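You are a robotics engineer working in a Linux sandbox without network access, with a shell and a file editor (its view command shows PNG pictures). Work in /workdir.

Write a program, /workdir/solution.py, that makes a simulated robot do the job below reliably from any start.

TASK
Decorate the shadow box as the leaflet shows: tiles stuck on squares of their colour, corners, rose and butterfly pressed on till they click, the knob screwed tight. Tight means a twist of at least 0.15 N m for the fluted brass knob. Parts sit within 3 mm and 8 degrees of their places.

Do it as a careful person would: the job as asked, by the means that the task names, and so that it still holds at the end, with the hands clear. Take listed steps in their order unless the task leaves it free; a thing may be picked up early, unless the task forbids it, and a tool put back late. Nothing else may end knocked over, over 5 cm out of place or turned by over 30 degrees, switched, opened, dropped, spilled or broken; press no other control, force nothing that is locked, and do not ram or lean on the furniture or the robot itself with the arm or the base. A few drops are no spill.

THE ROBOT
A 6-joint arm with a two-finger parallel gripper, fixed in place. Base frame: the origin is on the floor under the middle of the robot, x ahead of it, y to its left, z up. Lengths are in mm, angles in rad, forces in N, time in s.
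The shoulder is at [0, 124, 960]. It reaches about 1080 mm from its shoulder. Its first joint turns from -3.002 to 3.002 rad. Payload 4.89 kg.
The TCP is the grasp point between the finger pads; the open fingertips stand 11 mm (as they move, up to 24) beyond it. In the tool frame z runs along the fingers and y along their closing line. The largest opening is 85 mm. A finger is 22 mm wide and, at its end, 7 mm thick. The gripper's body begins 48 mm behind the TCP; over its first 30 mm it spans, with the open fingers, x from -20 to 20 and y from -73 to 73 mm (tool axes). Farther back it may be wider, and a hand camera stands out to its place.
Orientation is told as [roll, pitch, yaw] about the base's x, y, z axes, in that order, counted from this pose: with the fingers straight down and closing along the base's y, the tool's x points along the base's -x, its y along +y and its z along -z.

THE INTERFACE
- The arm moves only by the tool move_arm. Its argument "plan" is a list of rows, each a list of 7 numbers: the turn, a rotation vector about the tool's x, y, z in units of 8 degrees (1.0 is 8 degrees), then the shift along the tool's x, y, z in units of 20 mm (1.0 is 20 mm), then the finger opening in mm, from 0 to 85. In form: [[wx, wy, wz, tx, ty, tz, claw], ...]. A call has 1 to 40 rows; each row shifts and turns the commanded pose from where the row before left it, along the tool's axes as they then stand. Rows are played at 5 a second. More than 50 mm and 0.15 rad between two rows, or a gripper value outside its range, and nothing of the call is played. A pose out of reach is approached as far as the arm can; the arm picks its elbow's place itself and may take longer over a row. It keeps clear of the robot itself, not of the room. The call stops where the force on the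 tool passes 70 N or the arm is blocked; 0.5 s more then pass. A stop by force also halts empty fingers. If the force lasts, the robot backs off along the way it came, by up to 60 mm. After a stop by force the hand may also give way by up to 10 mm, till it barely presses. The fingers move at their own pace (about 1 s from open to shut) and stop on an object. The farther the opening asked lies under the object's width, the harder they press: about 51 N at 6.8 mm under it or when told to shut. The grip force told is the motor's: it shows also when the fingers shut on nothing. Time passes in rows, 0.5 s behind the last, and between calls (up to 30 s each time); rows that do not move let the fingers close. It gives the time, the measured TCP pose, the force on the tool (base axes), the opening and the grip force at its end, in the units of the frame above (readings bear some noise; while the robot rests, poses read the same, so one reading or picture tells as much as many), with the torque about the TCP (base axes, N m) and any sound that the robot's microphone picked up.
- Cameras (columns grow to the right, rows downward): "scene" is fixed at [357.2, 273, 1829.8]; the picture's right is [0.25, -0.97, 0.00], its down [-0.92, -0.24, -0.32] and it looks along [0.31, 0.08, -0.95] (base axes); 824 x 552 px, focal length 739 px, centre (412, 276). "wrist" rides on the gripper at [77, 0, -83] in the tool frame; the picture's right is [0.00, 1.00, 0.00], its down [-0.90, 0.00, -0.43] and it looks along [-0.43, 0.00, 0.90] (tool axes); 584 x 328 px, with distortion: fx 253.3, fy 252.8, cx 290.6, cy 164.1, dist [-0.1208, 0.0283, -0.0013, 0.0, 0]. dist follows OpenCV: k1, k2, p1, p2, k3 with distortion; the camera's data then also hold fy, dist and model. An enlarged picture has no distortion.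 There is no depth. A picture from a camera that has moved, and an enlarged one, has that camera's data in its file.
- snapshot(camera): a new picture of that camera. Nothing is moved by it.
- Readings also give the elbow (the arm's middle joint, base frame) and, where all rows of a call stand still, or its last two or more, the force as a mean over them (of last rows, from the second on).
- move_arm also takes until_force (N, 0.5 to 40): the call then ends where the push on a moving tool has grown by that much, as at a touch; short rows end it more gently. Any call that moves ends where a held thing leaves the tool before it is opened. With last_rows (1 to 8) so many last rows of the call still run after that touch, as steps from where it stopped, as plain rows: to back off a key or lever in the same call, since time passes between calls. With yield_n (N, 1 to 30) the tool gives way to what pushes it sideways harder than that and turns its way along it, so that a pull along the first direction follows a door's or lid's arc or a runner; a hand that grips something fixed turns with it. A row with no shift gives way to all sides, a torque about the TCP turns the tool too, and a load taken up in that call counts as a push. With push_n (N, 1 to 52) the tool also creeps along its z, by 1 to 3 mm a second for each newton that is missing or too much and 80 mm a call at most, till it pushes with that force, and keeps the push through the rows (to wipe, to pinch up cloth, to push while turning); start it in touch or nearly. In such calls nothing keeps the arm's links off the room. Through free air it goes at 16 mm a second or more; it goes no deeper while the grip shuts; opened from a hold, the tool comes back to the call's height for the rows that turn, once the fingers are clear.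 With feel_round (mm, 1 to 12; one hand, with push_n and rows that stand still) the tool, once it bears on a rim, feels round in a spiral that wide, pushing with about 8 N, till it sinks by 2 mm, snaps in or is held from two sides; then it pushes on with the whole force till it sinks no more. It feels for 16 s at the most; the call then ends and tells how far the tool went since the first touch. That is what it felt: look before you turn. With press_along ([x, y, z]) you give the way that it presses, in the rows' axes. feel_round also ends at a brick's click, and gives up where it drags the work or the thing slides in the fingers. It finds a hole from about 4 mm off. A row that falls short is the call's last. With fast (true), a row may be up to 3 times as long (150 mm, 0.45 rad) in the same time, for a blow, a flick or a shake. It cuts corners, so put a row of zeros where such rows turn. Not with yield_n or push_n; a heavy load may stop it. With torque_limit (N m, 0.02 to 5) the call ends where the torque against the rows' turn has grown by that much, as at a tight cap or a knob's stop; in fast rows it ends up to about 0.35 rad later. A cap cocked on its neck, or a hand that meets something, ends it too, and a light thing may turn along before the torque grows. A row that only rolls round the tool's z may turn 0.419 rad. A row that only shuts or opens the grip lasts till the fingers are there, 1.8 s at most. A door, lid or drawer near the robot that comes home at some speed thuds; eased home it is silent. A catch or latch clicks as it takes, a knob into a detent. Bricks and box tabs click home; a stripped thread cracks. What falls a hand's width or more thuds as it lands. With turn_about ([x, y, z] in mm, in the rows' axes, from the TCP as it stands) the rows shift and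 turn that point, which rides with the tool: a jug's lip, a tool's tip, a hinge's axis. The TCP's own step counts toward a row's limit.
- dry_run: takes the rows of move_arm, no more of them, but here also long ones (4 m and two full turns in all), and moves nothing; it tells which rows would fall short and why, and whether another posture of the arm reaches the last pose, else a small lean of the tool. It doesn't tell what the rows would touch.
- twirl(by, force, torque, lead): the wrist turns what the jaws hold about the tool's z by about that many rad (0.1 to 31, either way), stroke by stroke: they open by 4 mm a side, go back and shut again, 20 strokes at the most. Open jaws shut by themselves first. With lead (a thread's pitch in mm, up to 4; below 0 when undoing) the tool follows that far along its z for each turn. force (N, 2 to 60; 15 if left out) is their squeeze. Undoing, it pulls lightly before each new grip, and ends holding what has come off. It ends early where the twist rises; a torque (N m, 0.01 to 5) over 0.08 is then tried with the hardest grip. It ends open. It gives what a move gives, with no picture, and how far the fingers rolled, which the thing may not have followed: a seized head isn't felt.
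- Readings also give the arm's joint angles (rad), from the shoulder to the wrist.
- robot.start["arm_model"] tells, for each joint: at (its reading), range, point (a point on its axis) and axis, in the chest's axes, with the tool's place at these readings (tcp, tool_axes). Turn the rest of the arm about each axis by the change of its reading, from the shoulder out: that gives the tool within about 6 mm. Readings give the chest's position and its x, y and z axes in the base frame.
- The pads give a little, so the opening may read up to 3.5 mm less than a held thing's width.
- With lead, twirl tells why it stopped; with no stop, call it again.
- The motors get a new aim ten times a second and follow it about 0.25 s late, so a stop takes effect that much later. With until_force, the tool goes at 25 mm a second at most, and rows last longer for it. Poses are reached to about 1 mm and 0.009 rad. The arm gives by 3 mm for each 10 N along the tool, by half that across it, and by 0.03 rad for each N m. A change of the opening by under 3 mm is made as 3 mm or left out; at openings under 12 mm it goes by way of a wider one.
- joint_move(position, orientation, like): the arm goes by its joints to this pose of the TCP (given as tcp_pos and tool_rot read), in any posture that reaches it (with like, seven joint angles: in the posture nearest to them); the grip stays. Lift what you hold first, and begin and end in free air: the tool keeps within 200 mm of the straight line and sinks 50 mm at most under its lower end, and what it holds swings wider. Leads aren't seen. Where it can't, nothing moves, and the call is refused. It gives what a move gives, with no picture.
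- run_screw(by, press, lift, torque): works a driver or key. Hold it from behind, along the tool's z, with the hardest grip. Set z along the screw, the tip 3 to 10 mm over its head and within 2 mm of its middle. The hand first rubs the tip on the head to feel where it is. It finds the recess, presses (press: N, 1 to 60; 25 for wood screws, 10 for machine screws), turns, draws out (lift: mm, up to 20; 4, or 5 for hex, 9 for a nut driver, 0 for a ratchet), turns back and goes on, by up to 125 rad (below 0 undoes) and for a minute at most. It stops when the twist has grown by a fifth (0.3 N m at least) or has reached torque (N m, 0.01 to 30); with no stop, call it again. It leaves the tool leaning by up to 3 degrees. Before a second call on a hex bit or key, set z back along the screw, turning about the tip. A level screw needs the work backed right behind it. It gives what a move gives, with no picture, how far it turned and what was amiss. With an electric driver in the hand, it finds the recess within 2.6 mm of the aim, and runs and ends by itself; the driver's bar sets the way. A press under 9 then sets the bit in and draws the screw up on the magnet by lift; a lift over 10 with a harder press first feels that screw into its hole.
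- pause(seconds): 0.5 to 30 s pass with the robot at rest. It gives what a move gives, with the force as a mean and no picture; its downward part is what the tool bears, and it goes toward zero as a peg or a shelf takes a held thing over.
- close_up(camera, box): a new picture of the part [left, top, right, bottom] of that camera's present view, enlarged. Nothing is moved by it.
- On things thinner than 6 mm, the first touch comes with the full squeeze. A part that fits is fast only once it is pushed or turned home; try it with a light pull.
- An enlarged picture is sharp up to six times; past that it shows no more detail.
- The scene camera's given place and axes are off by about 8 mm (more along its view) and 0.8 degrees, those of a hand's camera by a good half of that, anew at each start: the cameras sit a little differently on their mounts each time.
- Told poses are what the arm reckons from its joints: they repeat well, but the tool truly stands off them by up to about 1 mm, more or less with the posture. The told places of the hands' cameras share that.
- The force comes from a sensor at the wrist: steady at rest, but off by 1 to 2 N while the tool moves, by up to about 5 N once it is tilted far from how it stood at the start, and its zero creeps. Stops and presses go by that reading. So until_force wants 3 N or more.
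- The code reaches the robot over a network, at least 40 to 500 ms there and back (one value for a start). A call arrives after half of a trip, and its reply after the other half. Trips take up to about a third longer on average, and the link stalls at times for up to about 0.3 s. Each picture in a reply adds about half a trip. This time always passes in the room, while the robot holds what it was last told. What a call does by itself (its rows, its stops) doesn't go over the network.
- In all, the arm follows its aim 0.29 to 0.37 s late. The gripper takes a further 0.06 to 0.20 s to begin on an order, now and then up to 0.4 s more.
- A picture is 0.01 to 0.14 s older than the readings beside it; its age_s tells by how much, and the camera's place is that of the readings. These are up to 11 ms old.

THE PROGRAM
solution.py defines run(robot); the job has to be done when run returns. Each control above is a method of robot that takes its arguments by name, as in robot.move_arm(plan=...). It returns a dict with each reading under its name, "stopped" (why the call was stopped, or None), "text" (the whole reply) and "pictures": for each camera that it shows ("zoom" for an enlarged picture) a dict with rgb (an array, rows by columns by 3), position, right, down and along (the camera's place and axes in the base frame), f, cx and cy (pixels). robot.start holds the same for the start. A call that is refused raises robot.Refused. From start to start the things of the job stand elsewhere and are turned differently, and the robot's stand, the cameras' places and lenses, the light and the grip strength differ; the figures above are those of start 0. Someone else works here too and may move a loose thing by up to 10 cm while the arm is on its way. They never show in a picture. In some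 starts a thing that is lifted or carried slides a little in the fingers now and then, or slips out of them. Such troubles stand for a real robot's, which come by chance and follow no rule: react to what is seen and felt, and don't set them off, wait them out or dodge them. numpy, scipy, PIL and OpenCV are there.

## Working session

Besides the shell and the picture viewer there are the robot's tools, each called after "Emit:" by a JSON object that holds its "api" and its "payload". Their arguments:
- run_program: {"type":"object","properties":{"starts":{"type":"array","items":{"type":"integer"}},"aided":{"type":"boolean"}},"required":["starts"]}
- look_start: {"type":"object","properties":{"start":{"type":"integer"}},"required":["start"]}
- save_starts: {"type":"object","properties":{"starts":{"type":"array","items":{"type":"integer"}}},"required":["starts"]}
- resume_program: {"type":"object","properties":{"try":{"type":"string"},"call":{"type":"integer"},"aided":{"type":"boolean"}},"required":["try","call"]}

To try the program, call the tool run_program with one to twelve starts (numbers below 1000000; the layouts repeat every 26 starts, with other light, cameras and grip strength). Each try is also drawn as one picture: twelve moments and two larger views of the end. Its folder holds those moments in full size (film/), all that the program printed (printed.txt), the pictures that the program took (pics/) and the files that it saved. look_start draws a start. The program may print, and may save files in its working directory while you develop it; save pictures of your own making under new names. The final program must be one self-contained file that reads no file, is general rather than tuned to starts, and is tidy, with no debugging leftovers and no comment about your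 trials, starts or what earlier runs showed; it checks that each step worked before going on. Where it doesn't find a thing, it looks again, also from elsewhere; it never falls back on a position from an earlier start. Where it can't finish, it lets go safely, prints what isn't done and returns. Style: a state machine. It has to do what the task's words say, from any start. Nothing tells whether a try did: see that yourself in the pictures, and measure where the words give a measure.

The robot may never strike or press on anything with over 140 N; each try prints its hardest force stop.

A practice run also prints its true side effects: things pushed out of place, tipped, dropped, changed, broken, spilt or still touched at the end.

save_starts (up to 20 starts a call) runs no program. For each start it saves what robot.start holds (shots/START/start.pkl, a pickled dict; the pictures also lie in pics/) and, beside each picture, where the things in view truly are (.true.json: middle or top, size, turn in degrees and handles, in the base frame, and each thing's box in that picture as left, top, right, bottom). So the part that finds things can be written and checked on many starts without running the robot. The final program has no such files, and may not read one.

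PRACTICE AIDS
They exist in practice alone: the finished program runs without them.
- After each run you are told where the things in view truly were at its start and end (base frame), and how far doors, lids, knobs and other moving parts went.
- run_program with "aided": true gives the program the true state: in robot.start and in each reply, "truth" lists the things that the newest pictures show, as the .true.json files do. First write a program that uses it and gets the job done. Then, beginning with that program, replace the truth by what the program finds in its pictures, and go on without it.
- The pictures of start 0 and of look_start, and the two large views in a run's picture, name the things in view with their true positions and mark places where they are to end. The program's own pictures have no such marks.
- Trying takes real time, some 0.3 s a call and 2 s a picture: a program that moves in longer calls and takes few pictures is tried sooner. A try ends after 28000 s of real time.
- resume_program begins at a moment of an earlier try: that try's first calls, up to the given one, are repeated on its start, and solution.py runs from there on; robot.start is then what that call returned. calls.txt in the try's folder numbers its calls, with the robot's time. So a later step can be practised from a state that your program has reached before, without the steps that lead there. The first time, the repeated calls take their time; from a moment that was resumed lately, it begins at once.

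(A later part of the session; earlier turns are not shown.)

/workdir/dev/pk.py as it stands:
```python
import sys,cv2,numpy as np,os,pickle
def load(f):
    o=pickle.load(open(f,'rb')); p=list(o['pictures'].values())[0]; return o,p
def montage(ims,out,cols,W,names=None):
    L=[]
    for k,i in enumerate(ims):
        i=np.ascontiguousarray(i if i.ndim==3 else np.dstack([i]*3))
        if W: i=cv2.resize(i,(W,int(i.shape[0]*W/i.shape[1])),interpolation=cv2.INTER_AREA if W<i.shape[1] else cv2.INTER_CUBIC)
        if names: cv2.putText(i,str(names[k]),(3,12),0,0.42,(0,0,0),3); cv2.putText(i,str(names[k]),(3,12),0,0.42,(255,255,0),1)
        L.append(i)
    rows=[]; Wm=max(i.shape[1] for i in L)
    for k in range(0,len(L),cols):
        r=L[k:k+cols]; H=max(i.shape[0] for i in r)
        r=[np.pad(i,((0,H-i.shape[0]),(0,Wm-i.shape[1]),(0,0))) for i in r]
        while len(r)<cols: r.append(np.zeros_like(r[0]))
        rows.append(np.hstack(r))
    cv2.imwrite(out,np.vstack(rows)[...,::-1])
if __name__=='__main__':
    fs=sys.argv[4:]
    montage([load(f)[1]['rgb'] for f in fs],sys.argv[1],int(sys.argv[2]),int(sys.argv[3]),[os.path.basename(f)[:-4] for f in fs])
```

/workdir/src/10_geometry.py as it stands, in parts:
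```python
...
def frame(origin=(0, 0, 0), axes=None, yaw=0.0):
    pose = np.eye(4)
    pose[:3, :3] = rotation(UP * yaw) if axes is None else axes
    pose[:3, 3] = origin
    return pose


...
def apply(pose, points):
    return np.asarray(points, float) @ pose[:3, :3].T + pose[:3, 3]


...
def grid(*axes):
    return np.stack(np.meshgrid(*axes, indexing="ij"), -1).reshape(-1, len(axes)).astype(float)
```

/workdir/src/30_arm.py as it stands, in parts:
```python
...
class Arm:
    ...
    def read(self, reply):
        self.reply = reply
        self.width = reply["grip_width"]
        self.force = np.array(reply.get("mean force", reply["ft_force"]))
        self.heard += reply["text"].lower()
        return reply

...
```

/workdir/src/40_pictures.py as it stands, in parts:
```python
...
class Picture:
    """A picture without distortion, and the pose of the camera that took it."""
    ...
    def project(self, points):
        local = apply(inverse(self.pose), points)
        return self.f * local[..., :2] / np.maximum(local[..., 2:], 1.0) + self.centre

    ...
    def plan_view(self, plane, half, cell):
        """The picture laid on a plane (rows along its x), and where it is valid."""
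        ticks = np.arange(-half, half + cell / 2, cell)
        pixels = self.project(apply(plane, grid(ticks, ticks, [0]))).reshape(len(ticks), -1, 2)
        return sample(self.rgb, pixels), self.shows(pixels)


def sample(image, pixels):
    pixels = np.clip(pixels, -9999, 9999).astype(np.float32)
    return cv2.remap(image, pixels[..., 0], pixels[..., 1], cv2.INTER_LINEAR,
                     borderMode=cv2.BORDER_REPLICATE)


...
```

Emit:
{"api": "run_program", "payload": {"starts": [105,108,110,115,117,119,128], "aided": true}}

```text
start 105: the program ran to its end; ended at 31 s after 18 calls; force stops 0; side effects: none; picture: runs/008_start105/film.png
truly, at the start (base frame, mm): gessoed shadow box middle [610.0, -34.0, 758.0], turned 98.0 degrees; teal pearl tile middle [558.0, -219.0, 740.0], turned -31.0 degrees; pink pearl tile middle [517.0, -233.0, 743.0], turned 95.0 degrees; teal pearl tile middle [824.0, -291.0, 734.0], turned -175.0 degrees; pink pearl tile middle [745.0, -425.0, 742.0], turned -80.0 degrees; teal pearl tile middle [746.0, -319.0, 743.0], turned -105.0 degrees; pink pearl tile middle [549.0, -296.0, 743.0], turned -85.0 degrees; teal pearl tile middle [668.0, -244.0, 743.0], turned -173.0 degrees; pink pearl tile middle [496.0, -343.0, 740.0], turned 115.0 degrees; teal pearl tile middle [653.0, -405.0, 743.0], turned 71.0 degrees; pink pearl tile middle [728.0, -376.0, 743.0], turned 142.0 degrees; filigree corner middle [540.0, 290.0, 744.0], turned -90.0 degrees; filigree corner middle [687.0, 254.0, 744.0], turned 72.0 degrees; filigree corner middle [511.0, 368.0, 736.0], turned 113.0 degrees; filigree corner middle [608.0, 251.0, 744.0], turned 128.0 degrees; brass keyhole trim middle [769.0, 246.0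, 742.0], turned 81.0 degrees
truly, at the end (base frame, mm): gessoed shadow box middle [610.0, -34.0, 758.0], turned 98.0 degrees; teal pearl tile middle [558.0, -219.0, 740.0], turned -31.0 degrees; pink pearl tile middle [517.0, -233.0, 743.0], turned 95.0 degrees; teal pearl tile middle [824.0, -291.0, 734.0], turned -175.0 degrees; pink pearl tile middle [745.0, -425.0, 742.0], turned -80.0 degrees; teal pearl tile middle [746.0, -319.0, 743.0], turned -105.0 degrees; pink pearl tile middle [549.0, -296.0, 743.0], turned -85.0 degrees; teal pearl tile middle [668.0, -244.0, 743.0], turned -173.0 degrees; pink pearl tile middle [496.0, -343.0, 740.0], turned 115.0 degrees; teal pearl tile middle [653.0, -405.0, 743.0], turned 71.0 degrees; pink pearl tile middle [728.0, -376.0, 743.0], turned 142.0 degrees; filigree corner middle [540.0, 290.0, 744.0], turned -90.0 degrees; filigree corner middle [687.0, 254.0, 744.0], turned 72.0 degrees; filigree corner middle [511.0, 368.0, 736.0], turned 113.0 degrees; filigree corner middle [608.0, 251.0, 744.0], turned 128.0 degrees; brass keyhole trim middle [769.0, 246.0, 742.0], turned 81.0 degrees

start 108: the program ran to its end; ended at 34 s after 18 calls; force stops 0; side effects: none; picture: runs/008_start108/film.png
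truly, at the start (base frame, mm): gessoed shadow box middle [551.0, -410.0, 758.0], turned -135.0 degrees; teal pearl tile middle [305.0, -489.0, 743.0], turned -155.0 degrees; pink pearl tile middle [389.0, -543.0, 743.0], turned -161.0 degrees; teal pearl tile middle [430.0, -707.0, 743.0], turned -176.0 degrees; pink pearl tile middle [375.0, -623.0, 743.0], turned 81.0 degrees; teal pearl tile middle [334.0, -646.0, 743.0], turned -180.0 degrees; pink pearl tile middle [280.0, -653.0, 743.0], turned 44.0 degrees; teal pearl tile middle [490.0, -636.0, 743.0], turned 159.0 degrees; pink pearl tile middle [416.0, -509.0, 734.0], turned -42.0 degrees; teal pearl tile middle [305.0, -712.0, 740.0], turned 106.0 degrees; pink pearl tile middle [403.0, -751.0, 743.0], turned 71.0 degrees; filigree corner middle [670.0, -241.0, 744.0], turned 145.0 degrees; filigree corner middle [646.0, -117.0, 743.0], turned -29.0 degrees; filigree corner middle [748.0, -31.0, 737.0], turned 28.0 degrees; filigree corner middle [816.0, -88.0, 736.0], turned -131.0 degrees; brass keyhole trim middle [880.0, -302.0, 741.0], turned 22.0 degrees
truly, at the end (base frame, mm): gessoed shadow box middle [551.0, -410.0, 758.0], turned -135.0 degrees; teal pearl tile middle [305.0, -489.0, 743.0], turned -155.0 degrees; pink pearl tile middle [389.0, -543.0, 743.0], turned -161.0 degrees; teal pearl tile middle [430.0, -707.0, 743.0], turned -176.0 degrees; pink pearl tile middle [375.0, -623.0, 743.0], turned 81.0 degrees; teal pearl tile middle [334.0, -646.0, 743.0], turned -180.0 degrees; pink pearl tile middle [280.0, -653.0, 743.0], turned 44.0 degrees; teal pearl tile middle [490.0, -636.0, 743.0], turned 159.0 degrees; pink pearl tile middle [416.0, -509.0, 734.0], turned -42.0 degrees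; teal pearl tile middle [305.0, -712.0, 740.0], turned 106.0 degrees; pink pearl tile middle [403.0, -751.0, 743.0], turned 71.0 degrees; filigree corner middle [670.0, -241.0, 744.0], turned 145.0 degrees; filigree corner middle [646.0, -117.0, 743.0], turned -29.0 degrees; filigree corner middle [748.0, -31.0, 737.0], turned 28.0 degrees; filigree corner middle [816.0, -88.0, 736.0], turned -131.0 degrees; brass keyhole trim middle [880.0, -302.0, 741.0], turned 22.0 degrees

start 110: the program ran to its end; ended at 31 s after 18 calls; force stops 0; side effects: none; picture: runs/008_start110/film.png
truly, at the start (base frame, mm): gessoed shadow box middle [672.0, 355.0, 758.0], turned -90.0 degrees; teal pearl tile middle [570.0, 161.0, 743.0], turned -64.0 degrees; pink pearl tile middle [745.0, 179.0, 739.0], turned 119.0 degrees; teal pearl tile middle [793.0, 49.0, 743.0], turned -57.0 degrees; pink pearl tile middle [801.0, -28.0, 743.0], turned -137.0 degrees; teal pearl tile middle [751.0, -44.0, 734.0], turned -77.0 degrees; pink pearl tile middle [692.0, -11.0, 743.0], turned 125.0 degrees; teal pearl tile middle [551.0, 16.0, 743.0], turned 147.0 degrees; pink pearl tile middle [678.0, 167.0, 742.0], turned -90.0 degrees; teal pearl tile middle [847.0, 93.0, 734.0], turned 171.0 degrees; pink pearl tile middle [595.0, -14.0, 743.0], turned -127.0 degrees; filigree corner middle [561.0, 753.0, 741.0], turned -20.0 degrees; filigree corner middle [589.0, 627.0, 744.0], turned 0.0 degrees; filigree corner middle [699.0, 790.0, 736.0], turned 56.0 degrees; filigree corner middle [573.0, 555.0, 744.0], turned -54.0 degrees; brass keyhole trim middle [846.0, 690.0, 740.0], turned -33.0 degrees
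truly, at the end (base frame, mm): gessoed shadow box middle [672.0, 355.0, 758.0], turned -90.0 degrees; teal pearl tile middle [570.0, 161.0, 743.0], turned -64.0 degrees; pink pearl tile middle [745.0, 179.0, 739.0], turned 119.0 degrees; teal pearl tile middle [793.0, 49.0, 743.0], turned -57.0 degrees; pink pearl tile middle [801.0, -28.0, 743.0], turned -137.0 degrees; teal pearl tile middle [751.0, -44.0, 734.0], turned -77.0 degrees; pink pearl tile middle [692.0, -11.0, 743.0], turned 125.0 degrees; teal pearl tile middle [551.0, 16.0, 743.0], turned 147.0 degrees; pink pearl tile middle [678.0, 167.0, 742.0], turned -90.0 degrees; teal pearl tile middle [847.0, 93.0, 734.0], turned 171.0 degrees; pink pearl tile middle [595.0, -14.0, 743.0], turned -127.0 degrees; filigree corner middle [561.0, 753.0, 741.0], turned -20.0 degrees; filigree corner middle [589.0, 627.0, 744.0], turned 0.0 degrees; filigree corner middle [699.0, 790.0, 736.0], turned 56.0 degrees; filigree corner middle [573.0, 555.0, 744.0], turned -54.0 degrees; brass keyhole trim middle [846.0, 690.0, 740.0], turned -33.0 degrees

start 115: the program ran to its end; ended at 31 s after 18 calls; force stops 0; side effects: none; picture: runs/008_start115/film.png
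truly, at the start (base frame, mm): gessoed shadow box middle [558.0, 451.0, 758.0], turned -95.0 degrees; teal pearl tile middle [607.0, 275.0, 740.0], turned -63.0 degrees; pink pearl tile middle [562.0, 212.0, 743.0], turned 119.0 degrees; teal pearl tile middle [591.0, 123.0, 743.0], turned 147.0 degrees; pink pearl tile middle [687.0, 83.0, 743.0], turned -129.0 degrees; teal pearl tile middle [490.0, 101.0, 743.0], turned 169.0 degrees; pink pearl tile middle [745.0, 128.0, 739.0], turned -65.0 degrees; teal pearl tile middle [686.0, 224.0, 743.0], turned 170.0 degrees; pink pearl tile middle [509.0, 275.0, 740.0], turned -51.0 degrees; teal pearl tile middle [531.0, 53.0, 734.0], turned -175.0 degrees; pink pearl tile middle [508.0, 156.0, 743.0], turned -40.0 degrees; filigree corner middle [447.0, 861.0, 736.0], turned -115.0 degrees; filigree corner middle [436.0, 763.0, 742.0], turned -172.0 degrees; filigree corner middle [554.0, 876.0, 736.0], turned 180.0 degrees; filigree corner middle [434.0, 687.0, 740.0], turned 108.0 degrees; brass keyhole trim middle [718.0, 779.0, 742.0], turned -97.0 degrees
truly, at the end (base frame, mm): gessoed shadow box middle [558.0, 451.0, 758.0], turned -95.0 degrees; pink pearl tile middle [687.0, 83.0, 743.0], turned -129.0 degrees; pink pearl tile middle [745.0, 128.0, 739.0], turned -65.0 degrees; pink pearl tile middle [509.0, 275.0, 740.0], turned -51.0 degrees; filigree corner middle [447.0, 861.0, 736.0], turned -115.0 degrees; filigree corner middle [436.0, 763.0, 742.0], turned -172.0 degrees; filigree corner middle [554.0, 876.0, 736.0], turned 180.0 degrees; filigree corner middle [434.0, 687.0, 740.0], turned 108.0 degrees; brass keyhole trim middle [718.0, 779.0, 742.0], turned -97.0 degrees; fluted brass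 knob middle [569.0, 657.0, 754.0], turned 91.0 degrees; resin rose middle [621.0, 780.0, 746.0], turned 86.0 degrees; copper butterfly middle [637.0, 845.0, 741.0], turned -26.0 degrees; ornament board middle [588.0, 730.0, 734.0], turned -89.0 degrees

start 117: the program ran to its end; ended at 30 s after 18 calls; force stops 0; side effects: none; picture: runs/008_start117/film.png
truly, at the start (base frame, mm): gessoed shadow box middle [657.0, -82.0, 758.0], turned -2.0 degrees; teal pearl tile middle [720.0, -288.0, 743.0], turned -116.0 degrees; pink pearl tile middle [661.0, -323.0, 743.0], turned 152.0 degrees; teal pearl tile middle [821.0, -486.0, 740.0], turned -61.0 degrees; pink pearl tile middle [599.0, -444.0, 743.0], turned 5.0 degrees; teal pearl tile middle [808.0, -397.0, 743.0], turned 59.0 degrees; pink pearl tile middle [836.0, -353.0, 740.0], turned -71.0 degrees; teal pearl tile middle [792.0, -312.0, 743.0], turned -154.0 degrees; pink pearl tile middle [538.0, -414.0, 738.0], turned 170.0 degrees; teal pearl tile middle [716.0, -403.0, 743.0], turned 53.0 degrees; pink pearl tile middle [604.0, -383.0, 743.0], turned -30.0 degrees; filigree corner middle [552.0, 271.0, 746.0], turned -2.0 degrees; filigree corner middle [729.0, 324.0, 736.0], turned 96.0 degrees; filigree corner middle [627.0, 245.0, 744.0], turned 161.0 degrees; filigree corner middle [542.0, 146.0, 742.0], turned 26.0 degrees; brass keyhole trim middle [758.0, 130.0, 742.0], turned 40.0 degrees
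truly, at the end (base frame, mm): gessoed shadow box middle [657.0, -82.0, 758.0], turned -2.0 degrees; teal pearl tile middle [720.0, -288.0, 743.0], turned -116.0 degrees; pink pearl tile middle [661.0, -323.0, 743.0], turned 152.0 degrees; teal pearl tile middle [821.0, -486.0, 740.0], turned -61.0 degrees; pink pearl tile middle [599.0, -444.0, 743.0], turned 5.0 degrees; teal pearl tile middle [808.0, -397.0, 743.0], turned 59.0 degrees; pink pearl tile middle [836.0, -353.0, 740.0], turned -71.0 degrees; teal pearl tile middle [792.0, -312.0, 743.0], turned -154.0 degrees; pink pearl tile middle [538.0, -414.0, 738.0], turned 170.0 degrees; teal pearl tile middle [716.0, -403.0, 743.0], turned 53.0 degrees; pink pearl tile middle [604.0, -383.0, 743.0], turned -30.0 degrees; filigree corner middle [552.0, 271.0, 746.0], turned -2.0 degrees; filigree corner middle [729.0, 324.0, 736.0], turned 96.0 degrees; filigree corner middle [627.0, 245.0, 744.0], turned 161.0 degrees; filigree corner middle [542.0, 146.0, 742.0], turned 26.0 degrees; brass keyhole trim middle [758.0, 130.0, 742.0], turned 40.0 degrees

start 119: the program ran to its end; ended at 33 s after 18 calls; force stops 0; side effects: none; picture: runs/008_start119/film.png
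truly, at the start (base frame, mm): gessoed shadow box middle [574.0, 469.0, 758.0], turned -93.0 degrees; teal pearl tile middle [461.0, 265.0, 743.0], turned 52.0 degrees; pink pearl tile middle [608.0, 217.0, 743.0], turned 97.0 degrees; teal pearl tile middle [537.0, 131.0, 743.0], turned 148.0 degrees; pink pearl tile middle [708.0, 139.0, 743.0], turned 87.0 degrees; teal pearl tile middle [467.0, 108.0, 743.0], turned 22.0 degrees; pink pearl tile middle [590.0, 105.0, 743.0], turned 31.0 degrees; teal pearl tile middle [684.0, 277.0, 740.0], turned 116.0 degrees; pink pearl tile middle [628.0, 268.0, 742.0], turned -11.0 degrees; teal pearl tile middle [510.0, 182.0, 743.0], turned 99.0 degrees; pink pearl tile middle [638.0, 72.0, 743.0], turned 159.0 degrees; filigree corner middle [461.0, 795.0, 744.0], turned 101.0 degrees; filigree corner middle [510.0, 677.0, 744.0], turned -147.0 degrees; filigree corner middle [602.0, 789.0, 744.0], turned -57.0 degrees; filigree corner middle [627.0, 887.0, 736.0], turned 23.0 degrees; brass keyhole trim middle [711.0, 736.0, 742.0], turned -32.0 degrees
truly, at the end (base frame, mm): gessoed shadow box middle [574.0, 469.0, 758.0], turned -93.0 degrees; teal pearl tile middle [461.0, 265.0, 743.0], turned 52.0 degrees; pink pearl tile middle [608.0, 217.0, 743.0], turned 97.0 degrees; teal pearl tile middle [537.0, 131.0, 743.0], turned 148.0 degrees; pink pearl tile middle [708.0, 139.0, 743.0], turned 87.0 degrees; teal pearl tile middle [467.0, 108.0, 743.0], turned 22.0 degrees; pink pearl tile middle [590.0, 105.0, 743.0], turned 31.0 degrees; teal pearl tile middle [684.0, 277.0, 740.0], turned 116.0 degrees; pink pearl tile middle [628.0, 268.0, 742.0], turned -11.0 degrees; teal pearl tile middle [510.0,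 182.0, 743.0], turned 99.0 degrees; pink pearl tile middle [638.0, 72.0, 743.0], turned 159.0 degrees; filigree corner middle [461.0, 795.0, 744.0], turned 101.0 degrees; filigree corner middle [510.0, 677.0, 744.0], turned -147.0 degrees; filigree corner middle [602.0, 789.0, 744.0], turned -57.0 degrees; filigree corner middle [627.0, 887.0, 736.0], turned 23.0 degrees; brass keyhole trim middle [711.0, 736.0, 742.0], turned -32.0 degrees

start 128: the program ran to its end; ended at 30 s after 18 calls; force stops 0; side effects: none; picture: runs/008_start128/film.png
truly, at the start (base frame, mm): gessoed shadow box middle [572.0, 462.0, 758.0], turned -93.0 degrees; teal pearl tile middle [435.0, 188.0, 734.0], turned 78.0 degrees; pink pearl tile middle [499.0, 256.0, 743.0], turned -150.0 degrees; teal pearl tile middle [761.0, 197.0, 734.0], turned 101.0 degrees; pink pearl tile middle [620.0, 207.0, 743.0], turned 83.0 degrees; teal pearl tile middle [500.0, 55.0, 738.0], turned 132.0 degrees; pink pearl tile middle [628.0, 99.0, 743.0], turned -85.0 degrees; teal pearl tile middle [437.0, 133.0, 739.0], turned 49.0 degrees; pink pearl tile middle [446.0, 90.0, 741.0], turned -174.0 degrees; teal pearl tile middle [705.0, 162.0, 743.0], turned 28.0 degrees; pink pearl tile middle [562.0, 109.0, 743.0], turned -35.0 degrees; filigree corner middle [469.0, 889.0, 736.0], turned 52.0 degrees; filigree corner middle [459.0, 687.0, 744.0], turned -158.0 degrees; filigree corner middle [561.0, 821.0, 744.0], turned -69.0 degrees; filigree corner middle [543.0, 713.0, 744.0], turned -180.0 degrees; brass keyhole trim middle [759.0, 785.0, 734.0], turned 85.0 degrees
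truly, at the end (base frame, mm): gessoed shadow box middle [572.0, 462.0, 758.0], turned -93.0 degrees; teal pearl tile middle [761.0, 197.0, 734.0], turned 101.0 degrees; teal pearl tile middle [500.0, 55.0, 738.0], turned 132.0 degrees; pink pearl tile middle [628.0, 99.0, 743.0], turned -85.0 degrees; teal pearl tile middle [705.0, 162.0, 743.0], turned 28.0 degrees; pink pearl tile middle [562.0, 109.0, 743.0], turned -35.0 degrees; filigree corner middle [469.0, 889.0, 736.0], turned 52.0 degrees; filigree corner middle [459.0, 687.0, 744.0], turned -158.0 degrees; filigree corner middle [561.0, 821.0, 744.0], turned -69.0 degrees; filigree corner middle [543.0, 713.0, 744.0], turned -180.0 degrees; brass keyhole trim middle [759.0, 785.0, 734.0], turned 85.0 degrees; fluted brass knob middle [570.0, 658.0, 754.0], turned 90.0 degrees; resin rose middle [632.0, 702.0, 746.0], turned -90.0 degrees; copper butterfly middle [633.0, 782.0, 744.0], turned -90.0 degrees; ornament board middle [589.0, 730.0, 734.0], turned -90.0 degrees
```

```bash
cd /workdir; python3 - <<'EOF'
import sys,glob; sys.path.insert(0,'/workdir/dev')
from pk import *
ims=[];N=[]
for r in sorted(glob.glob('runs/008_*'))[:6]:
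    d=pickle.load(open(r+'/data.pkl','rb'))
    for k in ('wide','right','left'): ims.append(d['pics'][k]['rgb']); N.append(r[-3:]+k)
montage(ims,'tmp/a.png',3,584,N)
EOF
```

```text
(no output)
```

View /workdir/tmp/a.png

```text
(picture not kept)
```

```bash
cd /workdir; ls . src dev; grep -ho '"name": "\(tile board\|ornament board\|shadow box leaflet\|resin rose\|copper butterfly\)[^}]*}' -r runs/*/printed.txt | sort | uniq | head; python3 - <<'EOF'
import sys,glob; sys.path.insert(0,'/workdir/dev')
from pk import *
seen={}
for f in glob.glob('runs/00[4-7]*/*.pkl'):
    o=pickle.load(open(f,'rb'))
    for t in o.get('truth',[]): seen.setdefault(t['name'],(f,t))
for k,v in seen.items(): print(v)
exec(open('src/10_geometry.py').read()+open('src/30_arm.py').read()+open('src/40_pictures.py').read())
# chroma scatter
H=np.zeros((900,900,3),np.uint8)
for r in sorted(glob.glob('runs/008_*')):
    d=pickle.load(open(r+'/data.pkl','rb'))
    b=[t for t in d['start']['truth'] if 'gessoed' in t['name']][0]; B=frame([*b['centre'][:2],766],yaw=np.radians(b['yaw']))
    ws=[]
    for k in ('wide','cal0','cal3'):
        p=Picture(d['pics'][k]); uv=p.project(apply(B,grid(np.arange(-100,100,5),[90,115],[0]))); w=np.median(sample(p.rgb,uv[None])[0],0); ws.append(w)
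    print(r,[np.round(w/w[1],3) for w in ws],[int(w[1]) for w in ws])
    w=ws[0]/ws[0][1]
    for k in ('left','right'):
        rgb=cv2.GaussianBlur(d['pics'][k]['rgb']/w,(0,0),0.8)+3; ok=rgb.max(2)>35; q=rgb[ok]
        u=np.log(q[:,0]/q[:,1]); v=np.log(q[:,2]/q[:,1])
        H[np.clip(350-v*250,0,899).astype(int),np.clip(450+u*300,0,899).astype(int)]=np.clip(q/q.max(1,keepdims=True)*230,0,255)
for u in np.arange(-1.4,1.5,0.2): cv2.line(H,(int(450+u*300),0),(int(450+u*300),899),(60,60,60)); cv2.putText(H,f'{u:.1f}',(int(450+u*300),890),0,0.4,(255,255,255))
for v in np.arange(-2,1.4,0.2): cv2.line(H,(0,int(350-v*250)),(899,int(350-v*250)),(60,60,60)); cv2.putText(H,f'{v:.1f}',(0,int(350-v*250)),0,0.4,(255,255,255))
cv2.imwrite('tmp/a.png',H[...,::-1])
EOF
```

```text
.:
dev
pics
runs
shots
solution.py
src
start0
tmp

dev:
ba.py
base.py
boxm.py
mont.py
pk.py

src:
10_geometry.py
30_arm.py
40_pictures.py
('runs/007_start26/c1_2.pkl', {'name': 'gessoed shadow box', 'centre': [673.0, 339.0, 758.0], 'size': [254.0, 254.0, 56.0], 'yaw': -92.0, 'tilt': 0, 'foot_top_z': [730.0, 786.0]})
('runs/007_start26/c1_2.pkl', {'name': 'teal pearl tile', 'centre': [536.0, 57.0, 734.0], 'size': [22.0, 22.0, 9.0], 'yaw': -75.0, 'tilt': 0, 'foot_top_z': [730.0, 739.0]})
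('runs/007_start26/c1_2.pkl', {'name': 'pink pearl tile', 'centre': [779.0, 154.0, 743.0], 'size': [22.0, 22.0, 9.0], 'yaw': 111.0, 'tilt': 0, 'foot_top_z': [739.0, 748.0]})
('runs/007_start26/c1_2.pkl', {'name': 'filigree corner', 'centre': [616.0, 559.0, 744.0], 'size': [46.0, 46.0, 12.0], 'yaw': -60.0, 'tilt': 0, 'foot_top_z': [738.0, 750.0]})
('runs/007_start26/c1_2.pkl', {'name': 'brass keyhole trim', 'centre': [795.0, 630.0, 742.0], 'size': [124.0, 34.0, 8.0], 'yaw': -90.0, 'tilt': 0, 'foot_top_z': [738.0, 746.0]})
('runs/004_start0/s5.pkl', {'name': 'fluted brass knob', 'centre': [657.0, 810.0, 744.0], 'size': [30.0, 29.0, 31.0], 'yaw': -175.0, 'tilt': 87, 'foot_top_z': [729.0, 760.0]})
runs/008_start105 [array([1.004, 1.   , 0.938], dtype=float32), array([1.004, 1.   , 0.937], dtype=float32), array([1.007, 1.   , 0.935], dtype=float32)] [195, 174, 140]
runs/008_start108 [array([0.99 , 1.   , 1.024], dtype=float32), array([0.989, 1.   , 1.025], dtype=float32), array([0.992, 1.   , 1.023], dtype=float32)] [226, 241, 192]
runs/008_start110 [array([0.998, 1.   , 0.97 ], dtype=float32), array([0.991, 1.   , 0.964], dtype=float32), array([1.004, 1.   , 0.957], dtype=float32)] [211, 191, 157]
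runs/008_start115 [array([0.994, 1.   , 0.963], dtype=float32), array([1.   , 1.   , 0.949], dtype=float32), array([1.003, 1.   , 0.946], dtype=float32)] [213, 193, 159]
runs/008_start117 [array([0.999, 1.   , 1.014], dtype=float32), array([0.992, 1.   , 1.016], dtype=float32), array([0.993, 1.   , 1.01 ], dtype=float32)] [232, 210, 185]
runs/008_start119 [array([0.976, 1.   , 0.996], dtype=float32), array([0.977, 1.   , 0.991], dtype=float32), array([0.979, 1.   , 0.973], dtype=float32)] [228, 196, 166]
runs/008_start128 [array([0.981, 1.   , 1.009], dtype=float32), array([0.978, 1.   , 1.004], dtype=float32), array([0.984, 1.   , 0.995], dtype=float32)] [228, 190, 156]
```

View /workdir/tmp/a.png

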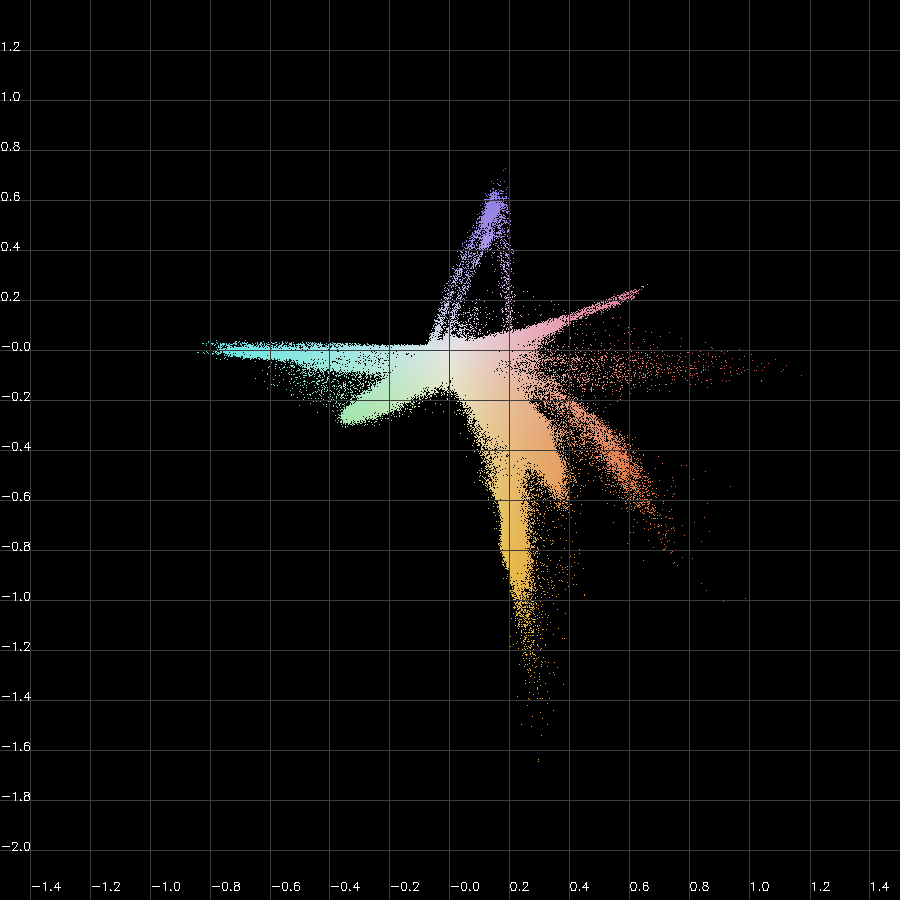

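```bash
cd /workdir; python3 - <<'EOF'
import sys,glob; sys.path.insert(0,'/workdir/dev')
from pk import *
exec(open('src/10_geometry.py').read()+open('src/30_arm.py').read()+open('src/40_pictures.py').read())
ims=[]
for r,c in (('110',(690,350)),('128',(589,450))):
    d=pickle.load(open(f'runs/008_start{r}/data.pkl','rb'))
    for k,dy in (('right',-280),('left',280)):
        p=Picture(d['pics'][k]); im,ok=p.plan_view(frame([c[0],c[1]+dy,735]),320,0.8)
        im=(im*ok[...,None]).astype(np.uint8)
        for a in range(-300,301,20):
            for b in range(-300,301,20): cv2.circle(im,(400+int(a/0.8),400+int(b/0.8)),3 if a%100==0 and b%100==0 else 1,(255,0,0),-1)
        ims.append(im)
montage(ims,'tmp/a.png',2,0)
EOF
```

```text
(no output)
```

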